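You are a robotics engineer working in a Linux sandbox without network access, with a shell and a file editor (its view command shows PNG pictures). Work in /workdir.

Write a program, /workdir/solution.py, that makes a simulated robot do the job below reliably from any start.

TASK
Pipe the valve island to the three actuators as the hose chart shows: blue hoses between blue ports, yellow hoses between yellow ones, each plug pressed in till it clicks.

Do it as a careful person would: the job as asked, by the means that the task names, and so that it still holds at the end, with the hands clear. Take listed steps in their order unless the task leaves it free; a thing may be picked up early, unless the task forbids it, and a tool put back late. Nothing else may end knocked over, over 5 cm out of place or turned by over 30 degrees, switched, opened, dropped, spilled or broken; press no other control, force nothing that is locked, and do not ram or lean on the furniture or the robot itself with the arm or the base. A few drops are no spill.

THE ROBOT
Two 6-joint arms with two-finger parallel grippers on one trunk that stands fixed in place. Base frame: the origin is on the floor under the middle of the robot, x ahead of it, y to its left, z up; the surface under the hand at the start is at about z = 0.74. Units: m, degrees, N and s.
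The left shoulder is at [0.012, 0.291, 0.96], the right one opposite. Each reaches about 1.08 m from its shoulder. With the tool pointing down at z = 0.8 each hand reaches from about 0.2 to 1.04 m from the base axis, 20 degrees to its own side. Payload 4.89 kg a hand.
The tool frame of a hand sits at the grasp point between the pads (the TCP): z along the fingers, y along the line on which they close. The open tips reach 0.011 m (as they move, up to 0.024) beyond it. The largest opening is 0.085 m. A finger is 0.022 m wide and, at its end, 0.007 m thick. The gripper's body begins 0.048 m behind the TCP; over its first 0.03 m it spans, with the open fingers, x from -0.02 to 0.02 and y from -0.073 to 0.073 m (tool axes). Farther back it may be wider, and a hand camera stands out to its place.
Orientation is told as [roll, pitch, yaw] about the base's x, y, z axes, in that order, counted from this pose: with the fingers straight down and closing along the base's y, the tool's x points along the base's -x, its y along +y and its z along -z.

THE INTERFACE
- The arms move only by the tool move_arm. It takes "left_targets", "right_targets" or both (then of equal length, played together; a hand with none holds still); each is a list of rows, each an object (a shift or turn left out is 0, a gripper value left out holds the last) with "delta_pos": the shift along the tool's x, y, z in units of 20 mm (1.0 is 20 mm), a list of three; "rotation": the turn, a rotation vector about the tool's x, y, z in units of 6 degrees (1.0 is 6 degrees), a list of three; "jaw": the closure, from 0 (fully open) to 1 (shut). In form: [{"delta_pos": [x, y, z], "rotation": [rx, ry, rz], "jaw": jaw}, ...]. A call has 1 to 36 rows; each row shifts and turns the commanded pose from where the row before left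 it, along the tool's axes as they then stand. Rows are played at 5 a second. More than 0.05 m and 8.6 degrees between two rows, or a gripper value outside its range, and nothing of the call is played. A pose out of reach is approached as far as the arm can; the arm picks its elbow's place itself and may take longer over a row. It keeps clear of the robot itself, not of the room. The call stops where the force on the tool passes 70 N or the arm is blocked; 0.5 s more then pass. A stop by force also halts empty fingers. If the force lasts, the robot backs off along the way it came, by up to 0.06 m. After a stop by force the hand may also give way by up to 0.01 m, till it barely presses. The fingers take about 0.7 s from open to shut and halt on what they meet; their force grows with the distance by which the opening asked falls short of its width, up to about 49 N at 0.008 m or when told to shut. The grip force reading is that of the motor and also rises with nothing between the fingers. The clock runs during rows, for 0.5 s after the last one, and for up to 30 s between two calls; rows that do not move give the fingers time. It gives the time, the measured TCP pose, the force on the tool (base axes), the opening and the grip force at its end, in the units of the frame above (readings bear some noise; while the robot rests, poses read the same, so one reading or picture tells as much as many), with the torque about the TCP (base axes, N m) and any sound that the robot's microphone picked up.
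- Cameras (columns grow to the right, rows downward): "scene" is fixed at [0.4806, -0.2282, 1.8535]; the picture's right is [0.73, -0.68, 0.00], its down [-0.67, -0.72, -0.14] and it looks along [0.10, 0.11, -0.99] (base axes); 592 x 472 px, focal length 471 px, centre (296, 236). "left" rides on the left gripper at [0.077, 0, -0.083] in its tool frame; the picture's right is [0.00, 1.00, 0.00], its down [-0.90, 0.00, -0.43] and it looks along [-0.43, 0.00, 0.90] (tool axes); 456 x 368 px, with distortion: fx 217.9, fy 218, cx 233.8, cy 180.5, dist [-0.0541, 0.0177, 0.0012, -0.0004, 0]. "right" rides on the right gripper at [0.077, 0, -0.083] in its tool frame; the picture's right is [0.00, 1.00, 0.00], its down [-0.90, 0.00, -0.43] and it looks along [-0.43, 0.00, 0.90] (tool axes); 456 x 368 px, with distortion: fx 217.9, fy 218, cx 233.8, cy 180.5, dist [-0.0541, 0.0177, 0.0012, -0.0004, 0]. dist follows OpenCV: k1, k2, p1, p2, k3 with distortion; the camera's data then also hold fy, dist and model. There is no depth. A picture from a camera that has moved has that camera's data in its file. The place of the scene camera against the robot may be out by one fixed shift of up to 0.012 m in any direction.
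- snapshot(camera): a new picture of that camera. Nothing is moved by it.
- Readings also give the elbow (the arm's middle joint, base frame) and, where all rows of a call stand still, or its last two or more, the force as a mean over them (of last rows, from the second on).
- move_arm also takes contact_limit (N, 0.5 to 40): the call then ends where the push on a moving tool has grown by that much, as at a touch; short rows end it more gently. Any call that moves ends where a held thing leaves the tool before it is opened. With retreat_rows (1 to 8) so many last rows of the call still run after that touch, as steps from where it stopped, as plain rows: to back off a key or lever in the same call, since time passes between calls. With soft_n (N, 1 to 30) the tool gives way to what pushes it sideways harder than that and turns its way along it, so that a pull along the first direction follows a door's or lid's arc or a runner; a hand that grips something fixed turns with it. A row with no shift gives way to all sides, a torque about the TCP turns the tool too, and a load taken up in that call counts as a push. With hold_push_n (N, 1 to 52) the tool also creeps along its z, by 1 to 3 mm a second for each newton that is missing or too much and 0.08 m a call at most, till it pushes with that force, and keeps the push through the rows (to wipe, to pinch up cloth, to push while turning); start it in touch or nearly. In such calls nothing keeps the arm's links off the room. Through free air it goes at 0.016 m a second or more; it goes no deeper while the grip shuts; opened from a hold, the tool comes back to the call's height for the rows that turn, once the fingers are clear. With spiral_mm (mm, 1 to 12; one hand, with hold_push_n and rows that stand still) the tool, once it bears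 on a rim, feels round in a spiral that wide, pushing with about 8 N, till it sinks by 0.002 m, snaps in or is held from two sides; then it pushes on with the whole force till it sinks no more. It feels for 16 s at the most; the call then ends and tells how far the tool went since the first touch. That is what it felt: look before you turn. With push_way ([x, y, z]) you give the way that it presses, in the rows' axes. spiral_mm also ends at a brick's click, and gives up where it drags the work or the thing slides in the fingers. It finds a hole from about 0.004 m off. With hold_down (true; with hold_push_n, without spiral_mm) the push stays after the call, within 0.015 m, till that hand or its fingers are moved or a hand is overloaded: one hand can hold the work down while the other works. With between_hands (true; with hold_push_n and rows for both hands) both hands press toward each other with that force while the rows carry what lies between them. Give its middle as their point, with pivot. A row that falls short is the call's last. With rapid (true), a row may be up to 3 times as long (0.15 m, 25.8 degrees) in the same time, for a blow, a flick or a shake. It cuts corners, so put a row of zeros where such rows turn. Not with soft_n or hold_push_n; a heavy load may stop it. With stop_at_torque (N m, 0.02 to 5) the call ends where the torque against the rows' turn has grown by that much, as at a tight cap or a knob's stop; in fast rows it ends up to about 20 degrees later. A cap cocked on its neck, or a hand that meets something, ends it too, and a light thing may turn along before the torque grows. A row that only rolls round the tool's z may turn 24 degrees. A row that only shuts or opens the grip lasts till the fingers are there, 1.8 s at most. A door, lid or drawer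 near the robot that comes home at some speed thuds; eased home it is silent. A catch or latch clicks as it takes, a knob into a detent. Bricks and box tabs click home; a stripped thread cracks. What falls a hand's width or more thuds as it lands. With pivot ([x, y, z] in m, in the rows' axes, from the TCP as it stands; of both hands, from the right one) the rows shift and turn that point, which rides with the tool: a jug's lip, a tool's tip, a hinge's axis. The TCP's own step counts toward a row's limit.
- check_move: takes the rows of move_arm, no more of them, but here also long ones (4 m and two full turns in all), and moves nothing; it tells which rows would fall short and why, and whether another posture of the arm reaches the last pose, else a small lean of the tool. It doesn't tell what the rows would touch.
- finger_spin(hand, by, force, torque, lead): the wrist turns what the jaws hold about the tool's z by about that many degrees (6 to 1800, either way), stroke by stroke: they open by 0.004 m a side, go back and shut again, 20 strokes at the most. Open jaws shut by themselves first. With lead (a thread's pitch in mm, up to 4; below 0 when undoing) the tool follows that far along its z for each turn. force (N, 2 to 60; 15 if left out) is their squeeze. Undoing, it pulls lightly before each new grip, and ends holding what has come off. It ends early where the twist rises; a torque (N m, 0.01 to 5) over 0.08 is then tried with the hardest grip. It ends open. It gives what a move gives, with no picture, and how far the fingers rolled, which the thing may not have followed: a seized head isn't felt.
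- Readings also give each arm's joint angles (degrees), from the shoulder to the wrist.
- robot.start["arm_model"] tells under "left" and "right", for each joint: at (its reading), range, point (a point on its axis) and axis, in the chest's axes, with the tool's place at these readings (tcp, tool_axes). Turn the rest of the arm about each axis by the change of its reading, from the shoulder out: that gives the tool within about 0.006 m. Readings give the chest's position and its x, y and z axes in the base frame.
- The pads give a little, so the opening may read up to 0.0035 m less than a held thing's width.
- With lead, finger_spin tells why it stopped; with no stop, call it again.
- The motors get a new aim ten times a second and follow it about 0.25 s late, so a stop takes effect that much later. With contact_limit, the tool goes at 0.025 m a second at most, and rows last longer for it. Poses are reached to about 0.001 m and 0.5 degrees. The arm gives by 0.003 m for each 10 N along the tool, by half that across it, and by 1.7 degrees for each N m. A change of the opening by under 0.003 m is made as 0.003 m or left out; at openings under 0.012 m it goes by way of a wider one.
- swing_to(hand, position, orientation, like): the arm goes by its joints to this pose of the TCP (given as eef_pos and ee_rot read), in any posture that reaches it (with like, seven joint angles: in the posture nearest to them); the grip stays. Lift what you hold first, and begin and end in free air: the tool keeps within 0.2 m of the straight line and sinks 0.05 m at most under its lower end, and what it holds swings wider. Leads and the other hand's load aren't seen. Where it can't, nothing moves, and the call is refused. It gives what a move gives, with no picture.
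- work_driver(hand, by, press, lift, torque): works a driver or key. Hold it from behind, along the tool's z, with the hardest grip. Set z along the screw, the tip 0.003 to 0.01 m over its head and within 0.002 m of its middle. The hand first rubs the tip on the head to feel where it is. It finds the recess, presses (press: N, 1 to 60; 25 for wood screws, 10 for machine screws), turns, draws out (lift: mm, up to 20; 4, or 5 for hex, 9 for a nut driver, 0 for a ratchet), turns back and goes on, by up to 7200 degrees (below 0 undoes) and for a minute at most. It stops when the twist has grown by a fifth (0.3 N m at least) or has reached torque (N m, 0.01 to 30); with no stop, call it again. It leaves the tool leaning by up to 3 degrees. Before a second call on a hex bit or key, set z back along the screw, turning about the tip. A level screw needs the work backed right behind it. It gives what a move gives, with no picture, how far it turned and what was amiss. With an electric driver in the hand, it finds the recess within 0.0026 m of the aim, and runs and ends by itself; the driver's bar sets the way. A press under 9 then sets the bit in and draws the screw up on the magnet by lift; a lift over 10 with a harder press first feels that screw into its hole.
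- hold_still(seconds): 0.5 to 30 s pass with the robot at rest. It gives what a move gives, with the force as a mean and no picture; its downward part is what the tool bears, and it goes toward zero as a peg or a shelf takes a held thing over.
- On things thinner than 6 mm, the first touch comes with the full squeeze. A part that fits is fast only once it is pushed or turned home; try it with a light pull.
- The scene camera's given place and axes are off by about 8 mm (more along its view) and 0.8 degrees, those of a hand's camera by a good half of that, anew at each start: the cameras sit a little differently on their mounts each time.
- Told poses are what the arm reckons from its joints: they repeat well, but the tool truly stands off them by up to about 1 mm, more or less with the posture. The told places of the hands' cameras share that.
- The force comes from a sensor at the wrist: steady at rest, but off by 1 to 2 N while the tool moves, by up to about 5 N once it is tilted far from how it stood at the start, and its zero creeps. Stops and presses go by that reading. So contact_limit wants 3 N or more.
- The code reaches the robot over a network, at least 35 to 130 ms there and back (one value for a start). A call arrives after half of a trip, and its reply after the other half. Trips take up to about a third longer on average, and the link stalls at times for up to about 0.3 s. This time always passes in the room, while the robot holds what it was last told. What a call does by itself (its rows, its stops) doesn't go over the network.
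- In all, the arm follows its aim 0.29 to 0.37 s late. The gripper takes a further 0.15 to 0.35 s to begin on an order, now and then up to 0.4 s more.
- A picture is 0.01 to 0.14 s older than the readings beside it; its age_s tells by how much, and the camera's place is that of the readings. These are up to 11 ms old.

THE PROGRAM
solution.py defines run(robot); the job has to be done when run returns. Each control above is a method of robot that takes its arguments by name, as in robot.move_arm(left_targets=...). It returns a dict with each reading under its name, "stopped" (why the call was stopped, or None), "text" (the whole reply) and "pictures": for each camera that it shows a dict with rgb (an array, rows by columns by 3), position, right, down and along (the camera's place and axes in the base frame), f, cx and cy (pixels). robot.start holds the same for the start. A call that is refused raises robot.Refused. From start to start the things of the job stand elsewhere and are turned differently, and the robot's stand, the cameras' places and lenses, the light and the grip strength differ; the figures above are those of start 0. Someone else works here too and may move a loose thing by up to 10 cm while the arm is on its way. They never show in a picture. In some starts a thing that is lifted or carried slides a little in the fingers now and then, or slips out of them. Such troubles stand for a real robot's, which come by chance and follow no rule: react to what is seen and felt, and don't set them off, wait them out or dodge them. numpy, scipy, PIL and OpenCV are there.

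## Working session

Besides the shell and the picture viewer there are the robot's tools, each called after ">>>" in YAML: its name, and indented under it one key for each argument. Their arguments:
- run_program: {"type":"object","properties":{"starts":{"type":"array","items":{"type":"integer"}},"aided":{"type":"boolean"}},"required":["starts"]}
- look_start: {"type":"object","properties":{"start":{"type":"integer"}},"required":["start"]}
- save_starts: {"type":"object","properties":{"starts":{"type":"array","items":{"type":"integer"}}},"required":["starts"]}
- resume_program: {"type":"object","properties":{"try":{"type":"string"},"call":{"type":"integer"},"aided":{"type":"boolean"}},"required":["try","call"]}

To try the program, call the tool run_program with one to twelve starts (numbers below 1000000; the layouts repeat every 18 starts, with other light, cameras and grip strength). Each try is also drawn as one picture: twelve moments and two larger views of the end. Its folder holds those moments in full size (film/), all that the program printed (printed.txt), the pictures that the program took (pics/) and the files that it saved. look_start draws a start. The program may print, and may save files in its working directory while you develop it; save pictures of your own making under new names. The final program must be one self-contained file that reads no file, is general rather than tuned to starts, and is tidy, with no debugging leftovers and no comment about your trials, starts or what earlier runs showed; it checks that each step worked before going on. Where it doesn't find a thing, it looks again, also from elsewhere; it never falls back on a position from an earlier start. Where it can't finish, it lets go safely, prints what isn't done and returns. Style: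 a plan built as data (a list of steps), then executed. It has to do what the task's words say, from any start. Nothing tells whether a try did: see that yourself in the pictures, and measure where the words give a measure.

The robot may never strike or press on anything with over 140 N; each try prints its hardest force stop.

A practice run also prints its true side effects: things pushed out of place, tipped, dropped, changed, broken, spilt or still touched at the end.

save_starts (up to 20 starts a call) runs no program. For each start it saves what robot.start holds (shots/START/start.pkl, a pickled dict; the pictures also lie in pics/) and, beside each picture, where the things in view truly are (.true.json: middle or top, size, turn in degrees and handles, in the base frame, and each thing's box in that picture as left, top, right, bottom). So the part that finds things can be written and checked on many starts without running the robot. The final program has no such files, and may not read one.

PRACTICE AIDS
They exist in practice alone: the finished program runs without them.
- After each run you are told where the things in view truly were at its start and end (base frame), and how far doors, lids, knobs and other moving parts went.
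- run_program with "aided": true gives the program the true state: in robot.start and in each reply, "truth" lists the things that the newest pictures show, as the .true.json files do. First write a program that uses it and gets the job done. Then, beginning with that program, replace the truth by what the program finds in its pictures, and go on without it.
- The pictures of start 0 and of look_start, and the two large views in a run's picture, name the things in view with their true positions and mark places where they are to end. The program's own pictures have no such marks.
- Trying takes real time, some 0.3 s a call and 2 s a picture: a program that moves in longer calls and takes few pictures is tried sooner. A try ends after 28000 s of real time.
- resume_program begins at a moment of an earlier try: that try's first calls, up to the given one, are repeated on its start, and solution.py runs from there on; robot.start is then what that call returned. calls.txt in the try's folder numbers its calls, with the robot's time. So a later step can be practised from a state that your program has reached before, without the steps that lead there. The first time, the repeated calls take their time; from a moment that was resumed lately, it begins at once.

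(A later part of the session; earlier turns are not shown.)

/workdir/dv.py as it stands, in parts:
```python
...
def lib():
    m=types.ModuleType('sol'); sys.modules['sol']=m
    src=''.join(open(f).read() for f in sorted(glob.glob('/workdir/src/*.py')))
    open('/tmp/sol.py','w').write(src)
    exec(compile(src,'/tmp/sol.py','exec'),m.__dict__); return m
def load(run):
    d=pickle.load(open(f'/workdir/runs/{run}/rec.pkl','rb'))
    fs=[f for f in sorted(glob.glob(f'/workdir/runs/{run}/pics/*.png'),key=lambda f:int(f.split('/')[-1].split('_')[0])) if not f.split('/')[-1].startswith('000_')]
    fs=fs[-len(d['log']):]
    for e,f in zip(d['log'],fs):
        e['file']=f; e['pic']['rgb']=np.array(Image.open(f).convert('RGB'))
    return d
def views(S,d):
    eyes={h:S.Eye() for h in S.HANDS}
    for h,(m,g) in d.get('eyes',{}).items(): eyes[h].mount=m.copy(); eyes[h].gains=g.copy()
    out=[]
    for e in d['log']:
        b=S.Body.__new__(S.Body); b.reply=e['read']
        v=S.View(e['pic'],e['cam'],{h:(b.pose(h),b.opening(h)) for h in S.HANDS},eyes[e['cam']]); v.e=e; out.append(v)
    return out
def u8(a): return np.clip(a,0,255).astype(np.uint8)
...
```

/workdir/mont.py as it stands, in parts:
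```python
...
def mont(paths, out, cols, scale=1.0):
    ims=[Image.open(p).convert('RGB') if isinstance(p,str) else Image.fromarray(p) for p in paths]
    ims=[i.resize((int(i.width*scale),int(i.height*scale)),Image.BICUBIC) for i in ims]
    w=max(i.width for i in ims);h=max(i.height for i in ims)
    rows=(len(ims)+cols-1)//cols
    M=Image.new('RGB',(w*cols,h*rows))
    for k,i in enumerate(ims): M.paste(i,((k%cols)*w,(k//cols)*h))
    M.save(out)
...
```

```bash
cd /workdir && cat src/50_fetch.py src/60_plug_in.py src/70_plan.py
```

```text
# -------------------------------------------- getting both ends into the hands

GRIP_LEAN = 50
SAFE_Z = 1.06
FRONT_LINE = -0.105
GRIP_OPENING = 0.032
# Balls (centre in the tool frame, radius) that enclose a hand, its camera and the wrist.
HAND_BALLS = np.array([(0, y, z, r) for y, z, r in ((0.018, 0.012, 0.013), (0.024, -0.02, 0.016), (0.04, -0.06, 0.022),
                                                    (0, -0.1, 0.045), (0, -0.16, 0.045), (0, -0.25, 0.07))
                       for y in {y, -y}] + [(0.08, 0, -0.09, 0.03)])


def grip_at(lean, depth):
    """A plug in the tool frame, taken at this lean with its axis so deep inside the pads' corner."""
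    t = np.radians(lean)
    back, inward = -np.array([np.cos(t), 0, np.sin(t)]), np.array([np.sin(t), 0, -np.cos(t)])
    return Plug(np.array([-0.011, 0, 0.0245]) + depth * inward - np.interp(lean, (20, 50), (0.035, 0.03)) * back, back)


def holding(grip, plug, camera_side):
    """The hand pose that brings a gripped plug to a place, with the camera toward an azimuth."""
    rot = attitude(camera_side, 0)
    here, there = grip.back, plug.back @ rot
    rot = rot @ turn([0, np.arctan2(there[0], there[2]) - np.arctan2(here[0], here[2]), 0])
    rot = turn(np.cross(rot @ grip.back, plug.back)) @ rot
    return Pose(plug.tip - rot @ grip.tip, rot)


def ready(bench, hand):
    return Pose(bench.place(FRONT_LINE - 0.02, 0.36 * SIDE[hand], SAFE_Z), attitude(mirrored(hand, 130), -25))


def travel(body, goals, width=None):
    """Takes empty hands to poses, over the top of everything."""
    paths = {}
    for hand, goal in goals.items():
        start = body.aim[hand]
        paths[hand] = [pose.shifted(max(SAFE_Z - pose.pos[2], 0) * UP) for pose in (start, goal)] + [goal]
    body.go(paths, step=0.048, width=width and dict.fromkeys(goals, width))


def holds(body, hand):
    return 0.011 < body.opening(hand) < 0.0185


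def lying(plug):
    return np.array([3000 * (plug.sleeve[2] - TABLE_Z - 0.007), 30 * plug.back[2]])


def loose_plugs(view, bench, colour, middle, half_x, half_y):
    """The plugs of a colour that lie on the bench round a place."""
    grid = level_grid([middle[0], middle[1], TABLE_Z + 0.0075], half_x, half_y, 0.0015)
    plugs = []
    for guess, _ in scan_for_plugs(view, colour, grid, np.arange(0, 360, 10))[:14]:
        if not bench.hides(view.camera.pos, guess.sleeve):
            plug, match = fit_plug([view], colour, guess, prior=lying)
            if match > 0.78 and all(length(plug.sleeve - other.sleeve) > 0.01 for other in plugs):
                plugs.append(plug)
    return plugs


def room_beside(view, plug):
    """How far from a lying plug's axis the bench is free of hoses, on its more crowded side."""
    aside = np.cross(plug.back, UP)
    offsets = np.arange(0.011, 0.031, 0.001)
    lengthwise = plug.at(np.arange(0.018, 0.043, 0.002)[:, None]) - 0.003 * UP
    hoses = view.tint["blue"] + view.tint["yellow"]
    taken = np.max([view.sample(hoses, lengthwise[None] + sign * offsets[:, None, None] * aside).max(axis=1)
                    for sign in (-1, 1)], axis=0) > 0.6
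    taken[:2] = False
    return offsets[taken.argmax()] if taken.any() else offsets[-1]


def pick_options(view, bench, plugs):
    """Ways to take one of these plugs, cheapest first, as (cost, hand, lean, plug)."""
    options = []
    for plug, lean, hand in itertools.product(plugs, (GRIP_LEAN, 20), HANDS):
        side = azimuth(-plug.back)
        pose = holding(grip_at(lean, 0.007), plug, side)
        clearance = min((bench.clearance(pose.shifted(lift * UP).to_base(HAND_BALLS[:, :3])) - HAND_BALLS[:, 3]).min()
                        for lift in (0, 0.07))
        place = bench.frame.to_tool(plug.sleeve)
        awry = abs((mirrored(hand, side) - 110 + 180) % 360 - 180)
        if clearance > -0.004 and abs(side - 180) < 150:
            cost = (300 * max(0.025 - room_beside(view, plug), 0) + 100 * max(0.012 - clearance, 0)
                    + 1.5 * (lean != GRIP_LEAN) + max(awry - 40, 0) / 40
                    + 4 * max(0.25 - SIDE[hand] * place[1], 0) - 2 * place[0])
            options.append((cost, hand, lean, plug))
    return sorted(options, key=lambda option: option[0])


def choose_plug(body, bench, colour, shunned):
    """Looks over the bench and chooses a loose plug, the hand to take it and its lean."""
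    first = "left" if colour == "blue" else "right"
    options = []
    for hand, ahead, left, z in ((first, -0.01, 0.36, 1.03), (OTHER[first], -0.01, 0.36, 1.03),
                                 (first, -0.06, 0.05, SAFE_Z), (first, 0.1, 0.45, SAFE_Z),
                                 (OTHER[first], 0.1, 0.45, SAFE_Z)):
        station = body.within_reach(hand, Pose(bench.place(ahead, left * SIDE[hand], z), attitude(180, 10)))
        travel(body, {hand: station, OTHER[hand]: ready(bench, OTHER[hand])}, GRIP_OPENING)
        view = body.look(hand)
        plugs = loose_plugs(view, bench, colour, station.pos, 0.24, 0.36)
        options += [(cost + 2 * sum(length(plug.sleeve - place) < 0.015 for place in shunned), taker, lean, plug)
                    for cost, taker, lean, plug in pick_options(view, bench, plugs)]
        options.sort(key=lambda option: option[0])
        if options and options[0][0] < 3:
            break
    for _, hand, lean, plug in options:
        if body.reaches(hand, holding(grip_at(lean, 0.007), plug, azimuth(-plug.back))):
            return hand, lean, plug
    raise Trouble(f"no {colour} plug lies within reach")


def pick(body, bench, colour, shunned):
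    """Takes a plug off the bench; gives the hand and the plug's place in it."""
    hand, lean, plug = choose_plug(body, bench, colour, shunned)
    grip = grip_at(lean, 0.007)

    def above(height):
        return holding(grip, Plug(plug.tip, unit(plug.back * [1, 1, 0])), azimuth(-plug.back)).shifted(height * UP)

    travel(body, {hand: above(0.07).shifted(0.055 * plug.back), OTHER[hand]: ready(bench, OTHER[hand])}, GRIP_OPENING)
    view = body.look(hand)
    near = [found for found in loose_plugs(view, bench, colour, plug.sleeve, 0.05, 0.05)
            if length(found.sleeve - plug.sleeve) < 0.015 and angle_between(found.back, plug.back) < 25]
    if not near:
        raise Trouble("the plug is no longer where it lay")
    plug = near[0]
    width = float(np.clip(2 * (room_beside(view, plug) - 0.009), 0.023, GRIP_OPENING))
    body.go({hand: [above(0.016)]}, width={hand: width})
    seen, match = fit_plug([body.look(hand)], colour, plug, prior=lying)
    if match < 0.6 or length(seen.sleeve - plug.sleeve) > 0.006:
        body.go({hand: [above(0.07)]})
        raise Trouble("the plug is not between the fingers")
    shunned.append(plug.sleeve)
    body.move({hand: [above(0.009), above(-0.003)]}, step=0.005, contact_limit=5)
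    height = body.pose(hand).pos[2] - above(0).pos[2]
    if height < 0.004:
        body.move({hand: [above(max(height, -0.001) + 0.0013)]}, rest=0)
        body.set_jaws(hand, 0)
        body.go({hand: [above(0.05)]}, step=0.015)
        if holds(body, hand):
            return hand, grip
    body.set_jaws(hand, GRIP_OPENING)
    body.go({hand: [above(0.07)]})
    raise Trouble("the plug was not caught")


def hang(body, bench, hand, grip):
    """Holds one end high over the front of the bench; gives where the other should hang."""
    side = mirrored(hand, 90)
    outward = heading(side)
    back = np.cos(np.radians(20)) * UP - np.sin(np.radians(20)) * outward
    now = bench.frame.to_tool(body.aim[hand].to_base(grip.tip))
    tips = [bench.place(FRONT_LINE, 0.0, 1.025)]
    if body.aim[hand].pos[2] < 0.9 and abs(now[1]) > 0.2:
        beside = now[1] + 0.03 * SIDE[hand]
        tips = [bench.place(now[0], beside, 1.045), bench.place(FRONT_LINE, beside, 1.045)] + tips
    path = [holding(grip, Plug(tip, back), side) for tip in tips]
    body.go({hand: path}, step=0.025)
    if not holds(body, hand):
        raise Trouble("the hose slipped from the fingers")
    return Plug(tips[-1] - 0.155 * outward - 0.225 * UP, UP)


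def hanging(plug):
    return 3 * plug.back[:2]


def find_hanging(views, colour, expected):
    """The plug that hangs near an expected place, by two pictures."""
    sights = []
    for view in views:
        aside = unit(np.cross(expected.sleeve - view.camera.pos, UP))
        flat = level_grid(np.zeros(3), 0.09, 0.09, 0.001)
        grid = expected.sleeve + flat[..., :1] * UP + flat[..., 1:2] * aside
        found = scan_for_plugs(view, colour, grid, np.arange(-32, 33, 8))[:5]
        sights.append([unit(plug.sleeve - view.camera.pos) for plug, _ in found])
    eyes = [view.camera.pos for view in views]
    best, plug = 0.55, None
    for rays in itertools.product(*sights):
        far = np.linalg.lstsq(np.stack([rays[0], -rays[1]], axis=1), eyes[1] - eyes[0], rcond=None)[0]
        points = [eye + distance * ray for eye, distance, ray in zip(eyes, far, rays)]
        middle = np.mean(points, axis=0)
        if length(points[0] - points[1]) < 0.012 and length(middle - expected.sleeve) < 0.09:
            fitted, match = fit_plug(views, colour, Plug(middle - SLEEVE_MIDDLE * UP, UP), prior=hanging)
            if match > best:
                best, plug = match, fitted
    return plug


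def take_hanging(body, bench, hand, colour, expected):
    """Takes the plug that hangs from the other hand; gives its place in the fingers."""
    grip, side = grip_at(GRIP_LEAN, 0.0105), mirrored(hand, 105)
    views, plug = [], None
    for camera_side in (100, 150, 100, 135, 85, 160, 110):
        station = viewpoint((plug or expected).sleeve, mirrored(hand, camera_side), -50, 0.17 if plug else 0.22)
        if views:
            body.go({hand: [station]}, rest=2)
        else:
            travel(body, {hand: station}, 0.04)
        views.append(body.look(hand))
        before, plug = plug, len(views) > 1 and find_hanging(views[-2:], colour, plug or expected)
        if before and plug and length(plug.sleeve - before.sleeve) < 0.006:
            break
    else:
        raise Trouble("the hanging plug was not found")
    goal = holding(grip, plug, side)
    body.go({hand: [goal.shifted(0.03 * heading(side) + 0.01 * UP), goal]}, step=0.02)
    body.set_jaws(hand, 0)
    if not holds(body, hand):
        body.set_jaws(hand, 0.04)
        body.go({hand: [goal.shifted(0.06 * heading(side))]})
        raise Trouble("the hanging plug was not caught")
    return grip


def between_pads(plug):
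    return np.array([6000 * plug.sleeve[1], 60 * plug.back[1]])


def measure_grips(body, bench, colour, grips):
    """Shows each hand's plug to the other hand's camera; gives how they sit in the fingers."""
    views = []
    for viewer in sorted(HANDS, key=lambda hand: -body.aim[hand].pos[2]):
        paths = {}
        for hand in HANDS:
            side, z = (135, 0.91) if hand == viewer else (108, 0.855)
            tip = bench.place(FRONT_LINE, 0.052 * SIDE[hand], z)
            paths[hand] = [holding(grips[hand], Plug(tip, UP), mirrored(hand, side))]
        body.go(paths, step=0.025, rest=2)
        views.append(body.look(viewer))
    return {hand: fit_plug(views, colour, grips[hand], hand, between_pads) for hand in HANDS}


# -------------------------------------------------------- pressing the plugs in

RELEASE_OPENING = 0.025
# Where to feel for a hole, as steps (ahead, aside) from where it should be.
PROBES = [(0.0, 0.0)] + [(radius * np.cos(a), radius * np.sin(a)) for radius, count in ((0.0022, 6), (0.0043, 10))
                         for a in sorted(np.arange(count) * 2 * np.pi / count, key=lambda a: -abs(np.cos(a)))]


@dataclass
class End:
    """A port, and the azimuth from which a hand comes to it."""
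    port: np.ndarray
    side: float

    def pose(self, grip, height, back=0.0):
        return holding(grip, Plug(self.port + height * UP + back * heading(self.side), UP), self.side)


def carry(body, bench, ends, grips):
    """Brings both plugs over their ports, from above the hoses already fitted."""
    z = 0.975 if len(bench.arches) else 0.9
    paths = {}
    for hand, end in ends.items():
        start, grip = body.aim[hand], grips[hand]
        paths[hand] = [start.shifted((z - start.to_base(grip.tip)[2]) * UP), end.pose(grip, z - end.port[2], 0.03),
                       end.pose(grip, 0.025, 0.015), end.pose(grip, 0.008)]
    body.go(paths, step=0.025)


def depth_in(body, hand, end, grip):
    return end.port[2] - body.pose(hand).to_base(grip.tip)[2]


def enter(body, hand, end, grip):
    """Sets a plug's stem into its port, feeling about for the hole where it lands on the rim."""
    ahead = -heading(end.side)
    for forward, aside in PROBES:
        top = end.pose(grip, 0.003).shifted(forward * ahead + aside * np.cross(UP, ahead))
        body.go({hand: [Pose(np.append(body.aim[hand].pos[:2], top.pos[2]), top.rot), top]}, step=0.01)
        stopped = body.move({hand: [top.shifted(-0.022 * UP)]}, step=0.004, contact_limit=13)
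        if not holds(body, hand):
            raise Trouble("the plug slipped from the fingers")
        print("   probe", hand, round(forward, 4), round(aside, 4), bool(stopped), round(depth_in(body, hand, end, grip), 4), (body.pose(hand).pos - top.pos)[:2], body.force(hand), body.sounds.split())
        if stopped and depth_in(body, hand, end, grip) > 0.0028:
            return
        if not stopped:
            break
    raise Trouble("the plug did not go into its port")


def unload(body, hand):
    body.move({hand: [body.pose(hand)]})


def press_home(body, hand, end):
    """Presses an entered plug till it snaps: by its sleeve, and if that is not enough by its shoulder."""
    body.move({hand: [body.aim[hand].shifted(-0.036 * UP)]}, step=0.004, contact_limit=40)
    print("   press", hand, body.reply["stopped"] and "stop", body.pose(hand).pos, body.force(hand), body.sounds.split())
    unload(body, hand)
    if "snap" in body.sounds:
        return
    rot = attitude(end.side, GRIP_LEAN - 90)
    neck = Pose(end.port + (SLEEVE[1] - 0.003) * UP - rot @ [0.011, 0, 0.0245], rot)
    body.set_jaws(hand, RELEASE_OPENING)
    body.go({hand: [neck]}, step=0.015)
    body.set_jaws(hand, 0)
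    for _ in range(8):
        body.move({hand: [body.aim[hand].shifted(-0.006 * UP)]}, step=0.003, rest=2)
        print("   neck", hand, body.opening(hand), body.pose(hand).pos - neck.pos, body.force(hand), body.sounds.split())
        if "snap" in body.sounds or body.force(hand)[2] > 52:
            break
    unload(body, hand)
    if "snap" not in body.sounds:
        raise Trouble("the plug did not snap home")


def let_go(body, ends):
    """Opens the fingers and draws the hands back the way they lean."""
    body.send({hand: [{"jaw": jaw_for(RELEASE_OPENING)}] for hand in ends})
    paths = {}
    for hand, end in ends.items():
        clear = body.aim[hand].shifted(0.04 * heading(end.side) + 0.008 * UP)
        paths[hand] = [clear, clear.shifted(0.06 * heading(end.side) + 0.07 * UP)]
    body.go(paths, step=0.025)


# ---------------------------------------------------------------- the plan

@dataclass
class Step:
    name: str
    colour: str
    ends: dict


def make_plan(body, bench):
    """The hoses in the order of fitting: the longest, lowest arch first and the middle actuator not last."""
    def span(valve):
        return length((bench.ports[1, bench.wiring[valve]] - bench.ports[0, valve]).mean(axis=0))

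    def reachable(hand, port, side):
        for _ in range(5):
            end = End(port, mirrored(hand, side))
            if body.reaches(hand, end.pose(grip_at(GRIP_LEAN, 0.007), 0.99 - port[2], -0.01)):
                break
            side += 10
        return end

    middle = bench.wiring.index(1)
    first, last = sorted(set(range(3)) - {middle}, key=span, reverse=True)
    plan = []
    for valve in (first, middle, last):
        actuator = bench.wiring[valve]
        far_hand = HANDS[bench.wiring[last if valve == middle else valve] // 2]
        near_hand = OTHER[far_hand]
        for k in sorted(range(2), key=lambda k: SIDE[far_hand] * bench.ports[1, actuator, k, 1]):
            ends = {near_hand: reachable(near_hand, bench.ports[0, valve, k], 170),
                    far_hand: reachable(far_hand, bench.ports[1, actuator, k], 102)}
            plan.append(Step(f"{COLOURS[k]} hose of valve {valve + 1}", COLOURS[k], ends))
    return plan


def fit_hose(body, bench, step):
    hand, grip = pick(body, bench, step.colour, [])
    expected = hang(body, bench, hand, grip)
    grips = {hand: grip, OTHER[hand]: take_hanging(body, bench, OTHER[hand], step.colour, expected)}
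    measured = measure_grips(body, bench, step.colour, grips)
    for h in HANDS:
        print("   grip", h, body.opening(h), ((measured[h][0].tip - grips[h].tip) * 1000).round(1), round(angle_between(measured[h][0].back, grips[h].back), 1), round(measured[h][1], 2))
    grips = {h: measured[h][0] for h in HANDS}
    carry(body, bench, step.ends, grips)
    for hand, end in step.ends.items():
        body.sounds = ""
        body.look(hand)
        enter(body, hand, end, grips[hand])
        press_home(body, hand, end)
    let_go(body, step.ends)
    bench.add_hose(*(end.port for end in step.ends.values()))


def run(robot):
    body = Body(robot)
    bench = survey(body)
    for step in make_plan(body, bench):
        print(step.name, body.reply["t"])
        fit_hose(body, bench, step)
    travel(body, {hand: ready(bench, hand) for hand in HANDS})
```

```bash
cd /workdir && cat src/20_view.py src/24_plugs.py src/40_survey.py
```

```text
# ----------------------------------------------------------------- cameras

class Eye:
    """What is learnt about one hand camera: its mount's error and its colour cast."""

    def __init__(self):
        self.mount = np.zeros(6)
        self.gains = np.ones(3, np.float32)


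class View:
    """One picture of a hand camera, with the hands as they stood."""

    def __init__(self, picture, hand, hands, eye):
        self.hand, self.hands, self.eye = hand, hands, eye
        axes = np.stack([picture[name] for name in ("right", "down", "along")], axis=1)
        self.told = Pose(np.array(picture["position"], float), axes)
        self.matrix = np.array([[picture["f"], 0, picture["cx"]],
                                [0, picture.get("fy", picture["f"]), picture["cy"]], [0, 0, 1.0]])
        self.dist = np.array(picture.get("dist", np.zeros(5)), float)
        self.raw = np.asarray(picture["rgb"])
        self.size = np.array(self.raw.shape[1::-1])

    @property
    def camera(self):
        return Pose(self.told.to_base(self.eye.mount[3:]), self.told.rot @ turn(self.eye.mount[:3]))

    @cached_property
    def rgb(self):
        return self.raw.astype(np.float32) * self.eye.gains

    @cached_property
    def tint(self):
        """For each hose colour, how fully each pixel shows it, from 0 to 1."""
        warm, green = chroma(self.rgb)
        brightness = self.rgb.sum(axis=-1) + 25
        hues = {"blue": -warm - 2.5 * np.maximum(np.abs(green) - 0.03, 0),
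                "yellow": warm - 2.5 * np.maximum(np.abs(green - 0.28 * warm - 0.008) - 0.033, 0)}
        maps = {}
        for colour, hue in hues.items():
            gloss = 0.6 * np.clip(brightness - 540, 0, 130) * np.clip((hue - 0.035) / 0.03, 0, 1)
            strength = np.maximum(hue, 0) * brightness + gloss
            nearby = cv2.blur(cv2.dilate(cv2.blur(strength, (2, 2)), np.ones((9, 9))), (5, 5))
            maps[colour] = np.minimum(strength / np.maximum(0.8 * nearby, 0.17 * brightness + 6), 1)
        return maps

    def project(self, points):
        local = self.camera.to_tool(points)
        depth = np.maximum(local[..., 2], 1e-3)
        x, y = np.clip(local[..., 0] / depth, -3, 3), np.clip(local[..., 1] / depth, -3, 3)
        k1, k2, p1, p2, k3 = self.dist
        r2 = x * x + y * y
        scale = 1 + r2 * (k1 + r2 * (k2 + r2 * k3))
        bent = np.stack([x * scale + 2 * p1 * x * y + p2 * (r2 + 2 * x * x),
                         y * scale + 2 * p2 * x * y + p1 * (r2 + 2 * y * y)], axis=-1)
        return bent * np.diag(self.matrix)[:2] + self.matrix[:2, 2]

    def rays(self, pixels):
        pixels = np.asarray(pixels, float)
        flat = cv2.undistortPoints(pixels.reshape(-1, 1, 2), self.matrix, self.dist).reshape(-1, 2)
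        rays = unit(np.c_[flat, np.ones(len(flat))] @ self.camera.rot.T)
        return rays.reshape(pixels.shape[:-1] + (3,))

    def on_level(self, pixels, z):
        origin, rays = self.camera.pos, self.rays(pixels)
        return origin + rays * ((z - origin[2]) / rays[..., 2:])

    def sample(self, image, points):
        """The image's values at a two-dimensional array of points."""
        pixels = self.project(points).astype(np.float32)
        return cv2.remap(image, pixels[..., 0], pixels[..., 1], cv2.INTER_LINEAR)

    def shows(self, points, margin=6):
        """Whether points lie in the picture and clear of the own gripper."""
        pixels = self.project(points)
        inside = np.all((pixels > margin) & (pixels < self.size - margin), axis=-1)
        finger = 1800 * self.hands[self.hand][1] / 2 + 12
        aside = np.maximum(np.abs(np.abs(pixels[..., 0] - self.matrix[0, 2]) - finger) - 22, 0)
        edge = self.matrix[1, 2] + 330 * self.hands[self.hand][1] + np.minimum(0.45 * aside, 70)
        return inside & (pixels[..., 1] < edge - margin)


def chroma(rgb):
    """Red against blue, and green against both, as shares of the brightness."""
    red, green, blue = np.moveaxis(rgb, -1, 0)
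    total = red + green + blue + 25
    return (red - blue) / total, (green - (red + blue) / 2) / total


def level_grid(centre, half_x, half_y, cell):
    """Points on the level plane round a centre; the first index runs along x."""
    xs, ys = (np.arange(-round(half / cell), round(half / cell) + 1) * cell for half in (half_x, half_y))
    x, y = np.meshgrid(xs, ys, indexing="ij")
    return np.stack([x, y, np.zeros_like(x)], axis=-1) + centre


def peaks(score, window, least):
    """Indices of the local maxima of a map, best first."""
    found = np.argwhere((score == ndimage.maximum_filter(score, window)) & (score > least))
    return sorted(map(tuple, found), key=lambda at: -score[at])


def balance_white(view):
    """Sets a camera's gains so that the bench top comes out neutral grey."""
    bench_top = level_grid([0.72, -0.1, TABLE_Z], 0.14, 0.4, 0.005)
    pixels = view.sample(view.raw, bench_top)[view.shows(bench_top)].astype(np.float32)
    grey = np.median(pixels, axis=0)
    for _ in range(3):
        ratios = np.log((pixels + 1) / grey)
        alike = (np.ptp(ratios, axis=1) < 0.12) & (np.abs(ratios.mean(axis=1)) < 0.3)
        grey = pixels[alike].mean(axis=0) if alike.any() else grey
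    view.eye.gains = (150 / grey).astype(np.float32)


# ------------------------------------------------------------------- plugs

@dataclass
class Plug:
    tip: np.ndarray
    back: np.ndarray

    def at(self, behind_tip):
        return self.tip + behind_tip * self.back

    @property
    def sleeve(self):
        return self.at(SLEEVE_MIDDLE)

    def to_base(self, pose):
        return Plug(pose.to_base(self.tip), pose.rot @ self.back)

    def to_tool(self, pose):
        return Plug(pose.to_tool(self.tip), self.back @ pose.rot)


def scan_for_plugs(view, colour, grid, angles):
    """Plugs that lie in the plane of a grid, best first.

    An angle of zero has the hose leave along the grid's first index."""
    first, second = grid[1, 0] - grid[0, 0], grid[0, 1] - grid[0, 0]
    cell = 1000 * length(first)
    flat = view.sample(view.tint[colour], grid)
    cells = np.argwhere((ndimage.gaussian_filter(flat, 3.5 / cell) > 0.6) & view.shows(grid))
    cos, sin = np.cos(np.radians(angles))[:, None], np.sin(np.radians(angles))[:, None]

    def strip(start, end, aside):
        along = np.linspace(start, end, 6)
        steps = np.stack([along * cos - aside * sin, along * sin + aside * cos]) / cell
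        return ndimage.map_coordinates(flat, cells.T[:, :, None, None] + steps[:, None], order=1).mean(axis=-1)

    def both(start, end, aside):
        return np.minimum(strip(start, end, aside), strip(start, end, -aside))

    hose = np.max([strip(18, 29, aside) for aside in (-2, 0, 2)], axis=0)
    scores = (both(-9, 9, 5.3) - 0.6 * both(-9, 9, 11) - 0.6 * both(15, 25, 7.5)
              - 0.8 * strip(-28, -20, 0) - 0.8 * np.maximum(0.6 - hose, 0))
    best, which = np.zeros(flat.shape), np.zeros(flat.shape, int)
    best[tuple(cells.T)], which[tuple(cells.T)] = scores.max(axis=1), scores.argmax(axis=1)
    found = []
    for at in peaks(best, int(18 / cell) | 1, 0.4):
        back = unit(cos[which[at]] * first + sin[which[at]] * second)
        found.append((Plug(grid[at] - SLEEVE_MIDDLE * back, back), float(best[at])))
    return found


def box_distance(origin, rays, low, high):
    """How far along each ray a box begins; infinite where the ray misses it."""
    with np.errstate(divide="ignore"):
        ends = np.stack([(low - origin) / rays, (high - origin) / rays])
    enter, leave = ends.min(axis=0).max(axis=-1), ends.max(axis=0).min(axis=-1)
    return np.where((enter < leave) & (leave > 0), enter, np.inf)


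def finger_distance(view, rays):
    """How far along each ray of a view the nearest finger of either hand lies."""
    nearest = np.full(rays.shape[:-1], np.inf)
    for pose, opening in view.hands.values():
        origin, local = pose.to_tool(view.camera.pos), rays @ pose.rot
        tips = 0.0255 - 0.0125 * (opening / 0.085) ** 3
        for sign in (-1, 1):
            for half, thick, behind, front in ((0.012, 0.009, 0.04, 0.0), (0.015, 0.03, 0.08, 0.036)):
                sides = np.sort(sign * (opening / 2 - 0.0012 + np.array([0, thick])))
                low, high = [-half, sides[0], tips - behind], [half, sides[1], tips - front]
                nearest = np.minimum(nearest, box_distance(origin, local, np.array(low), np.array(high)))
    return nearest


def cover(origin, rays, plug, parts):
    """How much of each ray's pixel these cylinders of a plug cover, from 0 to 1."""
    aside = unit(np.cross(rays, plug.back))
    along = np.cross(aside, rays)
    lengthwise, endwise = along @ plug.back, np.abs(rays @ plug.back)
    offset = origin - plug.tip
    off_axis, from_tip = np.abs(aside @ offset), along @ offset
    outside = np.inf
    for start, end, radius in parts:
        bulge = endwise * np.sqrt(np.maximum(radius ** 2 - off_axis ** 2, 1e-9))
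        beyond = np.abs(from_tip - lengthwise * (start + end) / 2) - lengthwise * (end - start) / 2 - bulge
        outside = np.minimum(outside, np.maximum(off_axis - radius, beyond))
    return 0.5 - 0.5 * np.tanh(outside / (0.005 * length(offset)))


def fit_plug(views, colour, guess, holder=None, prior=None):
    """Fits a plug's place and direction to pictures; gives the plug and how well it matches (up to 1).

    With a holder the plug rides in that hand and is given in its tool frame."""
    def placed(plug, view):
        return plug.to_base(view.hands[holder][0]) if holder else plug

    def patch(view, plug):
        ends = view.project([plug.at(0.0), plug.at(0.055)])
        margin = 3.5 / length(plug.sleeve - view.camera.pos)
        low, high = np.clip([ends.min(axis=0) - margin, ends.max(axis=0) + margin], 0, view.size - 1).astype(int)
        pixels = np.mgrid[low[0]:high[0] + 1, low[1]:high[1] + 1].reshape(2, -1).T
        rays = view.rays(pixels)
        keep = cover(view.camera.pos, rays, plug, [(0.008, 0.041, 0.0115), (0.04, 0.05, 0.008)]) > 0.5
        keep &= finger_distance(view, rays) > length(plug.sleeve - view.camera.pos) + 0.012
        column, row = pixels[keep].T
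        return rays[keep], [view.tint[c][row, column] for c in COLOURS]

    def drawn(view, rays, plug):
        parts = [(HEX, "yellow", 0.8), (SLEEVE, colour, 1.0), (CRIMP, "yellow", 0.8), (HOSE_END, colour, 1.0)]
        if (view.camera.pos - plug.sleeve) @ plug.back < 0:
            parts.reverse()
        tints = {c: np.zeros(len(rays)) for c in COLOURS}
        for part, shade, strength in parts:
            covered = cover(view.camera.pos, rays, plug, [part])
            for c in COLOURS:
                tints[c] += covered * ((c == shade) * strength - tints[c])
        return [tints[c] for c in COLOURS]

    def varied(x):
        back = unit(start.back + 40 * x[3:] @ np.array(across(start.back)))
        return Plug(start.sleeve + x[:3] - SLEEVE_MIDDLE * back, back)

    def misses(x):
        plug = varied(x)
        parts = [model - seen for view, (rays, tints) in zip(views, patches)
                 for model, seen in zip(drawn(view, rays, placed(plug, view)), tints)]
        parts += [60 * (plug.sleeve - guess.sleeve), plug.back - guess.back] + ([prior(plug)] if prior else [])
        return np.concatenate(parts)

    start = guess
    for _ in range(2):
        patches = [patch(view, placed(start, view)) for view in views]
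        if min(len(rays) for rays, _ in patches) < 20:
            return guess, 0.0
        fit = least_squares(misses, np.zeros(5), x_scale=0.001, max_nfev=25)
        start = varied(fit.x)
    matches = []
    for view, (rays, tints) in zip(views, patches):
        model = np.concatenate(drawn(view, rays, placed(start, view)))
        matches.append(1 - np.sum((model - np.concatenate(tints)) ** 2) / max(np.sum(model ** 2), 1))
    return start, float(min(matches))


# ------------------------------------------------------------------ survey

def mirrored(hand, camera_side):
    """An azimuth given for the left hand, as it is for this hand."""
    return camera_side if hand == "left" else 360 - camera_side


def viewpoint(target, camera_side, lean, distance):
    """A hand pose from which the camera sees a target clear of the fingers."""
    rot = attitude(camera_side, lean)
    return Pose(target - rot @ [0.065, 0, distance - 0.083], rot)


def parked(hand):
    return Pose(np.array([0.55, 0.42 * SIDE[hand], 1.05]), attitude(180, 0))


class Bench:
    """The fixed things: ports, wiring, and the room that they and the fitted hoses take up."""

    def __init__(self, ports, wiring):
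        self.ports, self.wiring = ports, wiring
        left = unit(ports[0, 0, 0] - ports[0, 2, 0])
        self.frame = Pose(ports[0].mean(axis=(0, 1)), np.stack([np.cross(left, UP), left, UP], axis=1))
        self.boxes = [(np.array([-0.046, -0.138, -0.06]), np.array([0.03, 0.138, 0.0]))]
        for middle in self.frame.to_tool(ports[1].mean(axis=1)):
            self.boxes.append((middle - [0.036, 0.072, 0.09], middle + [0.045, 0.072, 0.0]))
        self.arches = np.zeros((0, 3))

    def place(self, ahead, left, z):
        return np.append(self.frame.to_base([ahead, left, 0])[:2], z)

    def add_hose(self, start, end):
        span = length(end - start)
        angles = np.linspace(0, np.pi, 30)[:, None]
        rise = 0.03 + np.sqrt(max(HOSE_LENGTH ** 2 - span ** 2, 0)) * 0.47
        arch = start + (end - start) * (1 - np.cos(angles)) / 2 + rise * np.sin(angles) ** 0.7 * UP
        self.arches = np.concatenate([self.arches, np.nan_to_num(arch)])

    def clearance(self, points):
        """How far points lie from the island, the actuators, the chart's room and the fitted hoses."""
        local = self.frame.to_tool(points)
        gaps = [np.linalg.norm(np.maximum(np.maximum(low - local, local - high), 0), axis=-1)
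                for low, high in self.boxes]
        before_chart = (local - [0.12, 0, -VALVE_PORT_HEIGHT]) @ [-0.77, 0, 0.64]
        gaps.append(np.maximum(before_chart, np.abs(local[:, 1]) - 0.33))
        if len(self.arches):
            gaps.append(np.linalg.norm(points[:, None] - self.arches, axis=-1).min(axis=1) - 0.01)
        return np.min(gaps, axis=0)

    def hides(self, eye, point):
        """Whether the island or an actuator stands between an eye and a point."""
        origin, ray = self.frame.to_tool(eye), unit(point - eye) @ self.frame.rot
        return any(box_distance(origin, ray, low, high) < length(point - eye) for low, high in self.boxes)


def survey(body):
    """Finds the ports, calibrates both hand cameras on them and reads the chart."""
    body.go({"left": [Pose(np.array([0.68, 0.2, 1.06]), attitude(180, -5))],
               "right": [Pose(np.array([0.68, -0.3, 1.06]), attitude(180, -5))]},
            width=dict.fromkeys(HANDS, 0.085))
    for hand in HANDS:
        balance_white(body.look(hand))
    body.go({"left": [parked("left")]})
    for x, y, z, lean in ((0.66, -0.08, 1.06, -15), (0.74, -0.08, 1.08, -10), (0.66, -0.22, 1.06, -15),
                          (0.66, 0.08, 1.06, -15), (0.6, -0.08, 1.15, -15)):
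        body.go({"right": [Pose(np.array([x, y, z]), attitude(180, lean))]})
        overview = body.look("right")
        ports = find_ports(overview)
        if ports is not None:
            break
    else:
        raise Trouble("the ports were not found")
    middle = ports.mean(axis=(0, 1, 2))
    caps = cap_colours(overview, ports)
    for back, aside, lean in ((0.14, 0.0, -38), (0.1, 0.1, -40), (0.1, -0.1, -40), (0.05, 0.0, -30)):
        body.go({"right": [Pose(middle + [-back, aside, 0.29], attitude(180, lean))]})
        wiring = read_chart(body.look("right"), caps)
        if wiring:
            break
    else:
        raise Trouble("the chart could not be read")
    views = [overview]
    for further in (0.0, 0.03):
        for hand in ("right", "left"):
            for side, lean, aside, distance in ((180, -3, 0.02, 0.25), (230, -12, 0.0, 0.2), (170, -32, -0.04, 0.19),
                                                (105, -27, 0.07, 0.19), (125, 0, 0.04, 0.21)):
                target = middle + [0, aside * SIDE[hand], 0]
                station = viewpoint(target, mirrored(hand, side), lean, distance + further)
                body.go({hand: [body.within_reach(hand, station)]}, rest=2)
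                views.append(body.look(hand))
            body.go({hand: [parked(hand)]})
        fitted, miss = calibrate(views, ports)
        if miss < 0.6:
            return Bench(fitted, wiring)
    raise Trouble("the ports could not be measured")
```

```bash
cd /workdir && cat dev/rec.py dev/main.py dv.py build.sh mont.py; ls runs/015_start0 runs/015_start0/pics runs/015_start0/film; cat runs/015_start0/printed.txt; tail -40 runs/015_start0/calls.txt | cut -c1-200
```

```text
# ---- DEV
import pickle, time, sys
np.set_printoptions(precision=4, suppress=True, linewidth=200)
class Rec:
    def __init__(s, robot):
        s.r = robot; s.start = robot.start; s.Refused = robot.Refused; s.log = []; s.last = robot.start; s.calls = 0; s.truth = None
    def __getattr__(s, name):
        f = getattr(s.r, name)
        def call(**kw):
            r = f(**kw); s.calls += 1
            if name == 'snapshot':
                c = kw['camera']; p = {k: v for k, v in r['pictures'][c].items() if k != 'rgb'}
                fr = sys._getframe(1); names = []
                while fr and len(names) < 5: names.append(fr.f_code.co_name); fr = fr.f_back
                s.truth = r.get('truth')
                s.log.append(dict(cam=c, pic=p, read={k: v for k, v in s.last.items() if k.startswith(('left', 'right')) or k == 't'}, truth=r.get('truth'), who=names, call=s.calls))
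            elif 'left_eef_pos' in r: s.last = r
            return r
        return call
    def save(s, **extra):
        pickle.dump(dict(log=s.log, **extra), open('rec.pkl', 'wb'))
_run=run
_Body=Body
class Body(_Body):
    last=None
    def __init__(s,robot):
        super().__init__(robot); Body.last=s
_survey=survey
KEEP={}
def survey(body):
    b=_survey(body); KEEP['ports']=b.ports; KEEP['wiring']=b.wiring; return b
def run(robot):
    robot=Rec(robot)
    try: _run(robot)
    except Trouble as e: print('trouble',e,robot.calls)
    finally: robot.save(eyes={h:(e.mount,e.gains) for h,e in Body.last.eyes.items()},**KEEP)
import glob, pickle, sys, numpy as np, cv2, types
from PIL import Image
from mont import mont
np.set_printoptions(precision=4,suppress=True,linewidth=200)
def lib():
    m=types.ModuleType('sol'); sys.modules['sol']=m
    src=''.join(open(f).read() for f in sorted(glob.glob('/workdir/src/*.py')))
    open('/tmp/sol.py','w').write(src)
    exec(compile(src,'/tmp/sol.py','exec'),m.__dict__); return m
def load(run):
    d=pickle.load(open(f'/workdir/runs/{run}/rec.pkl','rb'))
    fs=[f for f in sorted(glob.glob(f'/workdir/runs/{run}/pics/*.png'),key=lambda f:int(f.split('/')[-1].split('_')[0])) if not f.split('/')[-1].startswith('000_')]
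    fs=fs[-len(d['log']):]
    for e,f in zip(d['log'],fs):
        e['file']=f; e['pic']['rgb']=np.array(Image.open(f).convert('RGB'))
    return d
def views(S,d):
    eyes={h:S.Eye() for h in S.HANDS}
    for h,(m,g) in d.get('eyes',{}).items(): eyes[h].mount=m.copy(); eyes[h].gains=g.copy()
    out=[]
    for e in d['log']:
        b=S.Body.__new__(S.Body); b.reply=e['read']
        v=S.View(e['pic'],e['cam'],{h:(b.pose(h),b.opening(h)) for h in S.HANDS},eyes[e['cam']]); v.e=e; out.append(v)
    return out
def u8(a): return np.clip(a,0,255).astype(np.uint8)
def tintimg(v): return u8(np.stack([v.tint['yellow'],v.tint['yellow'],v.tint['blue']],-1)*210)
def crop(img,c,half,scale):
    M=np.float32([[scale,0,half*scale-c[0]*scale],[0,scale,half*scale-c[1]*scale]])
    return cv2.warpAffine(img,M,(2*half*scale,2*half*scale),flags=cv2.INTER_CUBIC)
def drawplug(im,v,p,col=(255,0,0),scale=1,off=(0,0)):
    q=((v.project([p.at(0),p.at(.017),p.at(.039)])-off+.5)*scale-.5)*16
    q=q.astype(int)
    cv2.line(im,tuple(q[0]),tuple(q[2]),col,1,cv2.LINE_AA,4); cv2.circle(im,tuple(q[0]),32,col,1,cv2.LINE_AA,4)
#!/bin/bash
cd /workdir
if [ -n "$1" ]; then cat src/*.py dev/rec.py dev/$1.py > solution.py; else cat src/*.py > solution.py; fi
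python3 -m py_compile solution.py
import sys, numpy as np
from PIL import Image
def mont(paths, out, cols, scale=1.0):
    ims=[Image.open(p).convert('RGB') if isinstance(p,str) else Image.fromarray(p) for p in paths]
    ims=[i.resize((int(i.width*scale),int(i.height*scale)),Image.BICUBIC) for i in ims]
    w=max(i.width for i in ims);h=max(i.height for i in ims)
    rows=(len(ims)+cols-1)//cols
    M=Image.new('RGB',(w*cols,h*rows))
    for k,i in enumerate(ims): M.paste(i,((k%cols)*w,(k//cols)*h))
    M.save(out)
if __name__=='__main__':
    mont(sys.argv[4:],sys.argv[1],int(sys.argv[2]),float(sys.argv[3]))
runs/015_start0:
calls.txt
film
film.png
pics
printed.txt
rec.pkl
solution.py

runs/015_start0/film:
00_0s.png
01_14s.png
02_25s.png
03_38s.png
04_50s.png
05_62s.png
06_82s.png
07_96s.png
08_109s.png
09_122s.png
10_138s.png
11_148s.png

runs/015_start0/pics:
000_left.json
000_left.png
000_right.json
000_right.png
000_scene.json
000_scene.png
002_left.json
002_left.png
003_right.json
003_right.png
007_right.json
007_right.png
009_right.json
009_right.png
012_right.json
012_right.png
016_right.json
016_right.png
019_right.json
019_right.png
023_right.json
023_right.png
026_right.json
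026_right.png
032_left.json
032_left.png
036_left.json
036_left.png
039_left.json
039_left.png
043_left.json
043_left.png
047_left.json
047_left.png
065_right.json
065_right.png
069_right.json
069_right.png
071_right.json
071_right.png
080_left.json
080_left.png
083_left.json
083_left.png
085_left.json
085_left.png
088_left.json
088_left.png
093_right.json
093_right.png
095_left.json
095_left.png
098_right.json
098_right.png
115_left.json
115_left.png
yellow hose of valve 3 44.1
   grip left 0.0139 [ 4.8  0.1 -4.1] 12.3 0.57
   grip right 0.0158 [-0.3  0.1 -1.3] 1.6 0.98
   probe right 0.0 0.0 True 0.0058 [-0.      0.0009] [-0.3  0.5 -4.9] []
   press right stop [ 0.6704 -0.2453  0.8266] [-2.1  2.1  0.3] []
   neck right 0.005 [ 0.0003  0.0006 -0.    ] [-1.5  0.5 13. ] []
   neck right 0.005 [ 0.0001  0.0006 -0.0002] [-3.  -0.3 25.2] []
   neck right 0.005 [-0.0001  0.0005 -0.0004] [-4.3 -0.1 35.4] []
   neck right 0.0053 [-0.0001  0.0007 -0.0007] [-5.7 -0.6 47. ] []
   neck right 0.0069 [-0.0005  0.0005 -0.0013] [-6.7 -0.5 59.1] []
   probe left 0.0 0.0 True 0.0014 [-0.0003 -0.0014] [ 0.3 -1.5  1.3] []
   probe left 0.0022 0.0 True 0.0013 [-0.0006  0.0007] [ 0.  -1.5  1.6] []
   probe left -0.0022 0.0 True 0.0039 [-0.0006  0.0002] [-3.  -0.3  1.8] []
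   press left stop [0.7765 0.0204 0.8586] [-2.  -2.7  3.5] []
   neck left 0.0 [ 0.0011 -0.001  -0.0068] [-0.4 -0.6  0.2] []
   neck left 0.0 [ 0.001  -0.0011 -0.0126] [ 0.2 -1.4  0.2] []
   neck left 0.0 [ 0.0011 -0.001  -0.0187] [-0.3 -1.5  0.9] []
   neck left 0.0 [ 0.0012 -0.0008 -0.0245] [-0.5 -1.3  1.1] []
   neck left 0.0 [ 0.0005  0.     -0.0302] [-0.1 -1.4  0.3] []
   neck left 0.0 [ 0.0007  0.     -0.0371] [-0.5 -0.9  0.9] []
   neck left 0.0 [ 0.0006  0.0001 -0.0373] [-2.6 -0.6 12.3] []
   neck left 0.0 [ 0.0006  0.0003 -0.0374] [-6.7 -2.  22. ] []
trouble the plug did not snap home 117
78 89.6 s move_arm
79 89.7 s snapshot
80 91.6 s move_arm
81 91.7 s snapshot
82 96.3 s move_arm
83 96.4 s snapshot
84 97.7 s move_arm
85 99.4 s move_arm
86 101.7 s move_arm
87 102.8 s move_arm
88 104.1 s move_arm
89 105.6 s move_arm
90 106.9 s move_arm
91 108.6 s move_arm
92 110.3 s move_arm
93 112.0 s move_arm
94 113.7 s move_arm
95 115.4 s move_arm
96 116.5 s move_arm
97 116.7 s snapshot
98 118.0 s move_arm
99 119.6 s move_arm
100 120.9 s move_arm
101 122.5 s move_arm
102 123.8 s move_arm
103 125.4 s move_arm
104 127.5 s move_arm
105 128.6 s move_arm
106 130.4 s move_arm
107 131.7 s move_arm
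108 133.0 s move_arm
109 134.7 s move_arm
110 136.4 s move_arm
111 138.1 s move_arm
112 139.8 s move_arm
113 141.6 s move_arm
114 143.3 s move_arm
115 145.0 s move_arm
116 146.7 s move_arm
117 147.8 s move_arm
```

```bash
cd /workdir && cat > t4.py <<'E'
from dv import *
S=lib(); d=load('015_start0'); V=views(S,d)
for i,v in enumerate(V): print(i,v.e['cam'],v.e['who'][1:3],v.e['call'])
mont([u8(v.rgb) for v in V[-6:]],'v/a.png',3,1.0)
E
python3 t4.py | tail -12
```

```text
13 left ['survey', 'survey'] 41
14 right ['choose_plug', 'pick'] 57
15 right ['pick', 'fit_hose'] 60
16 right ['pick', 'fit_hose'] 62
17 left ['take_hanging', 'fit_hose'] 69
18 left ['take_hanging', 'fit_hose'] 71
19 left ['take_hanging', 'fit_hose'] 73
20 left ['take_hanging', 'fit_hose'] 75
21 right ['measure_grips', 'fit_hose'] 79
22 left ['measure_grips', 'fit_hose'] 81
23 right ['fit_hose', 'run'] 83
24 left ['fit_hose', 'run'] 97
```

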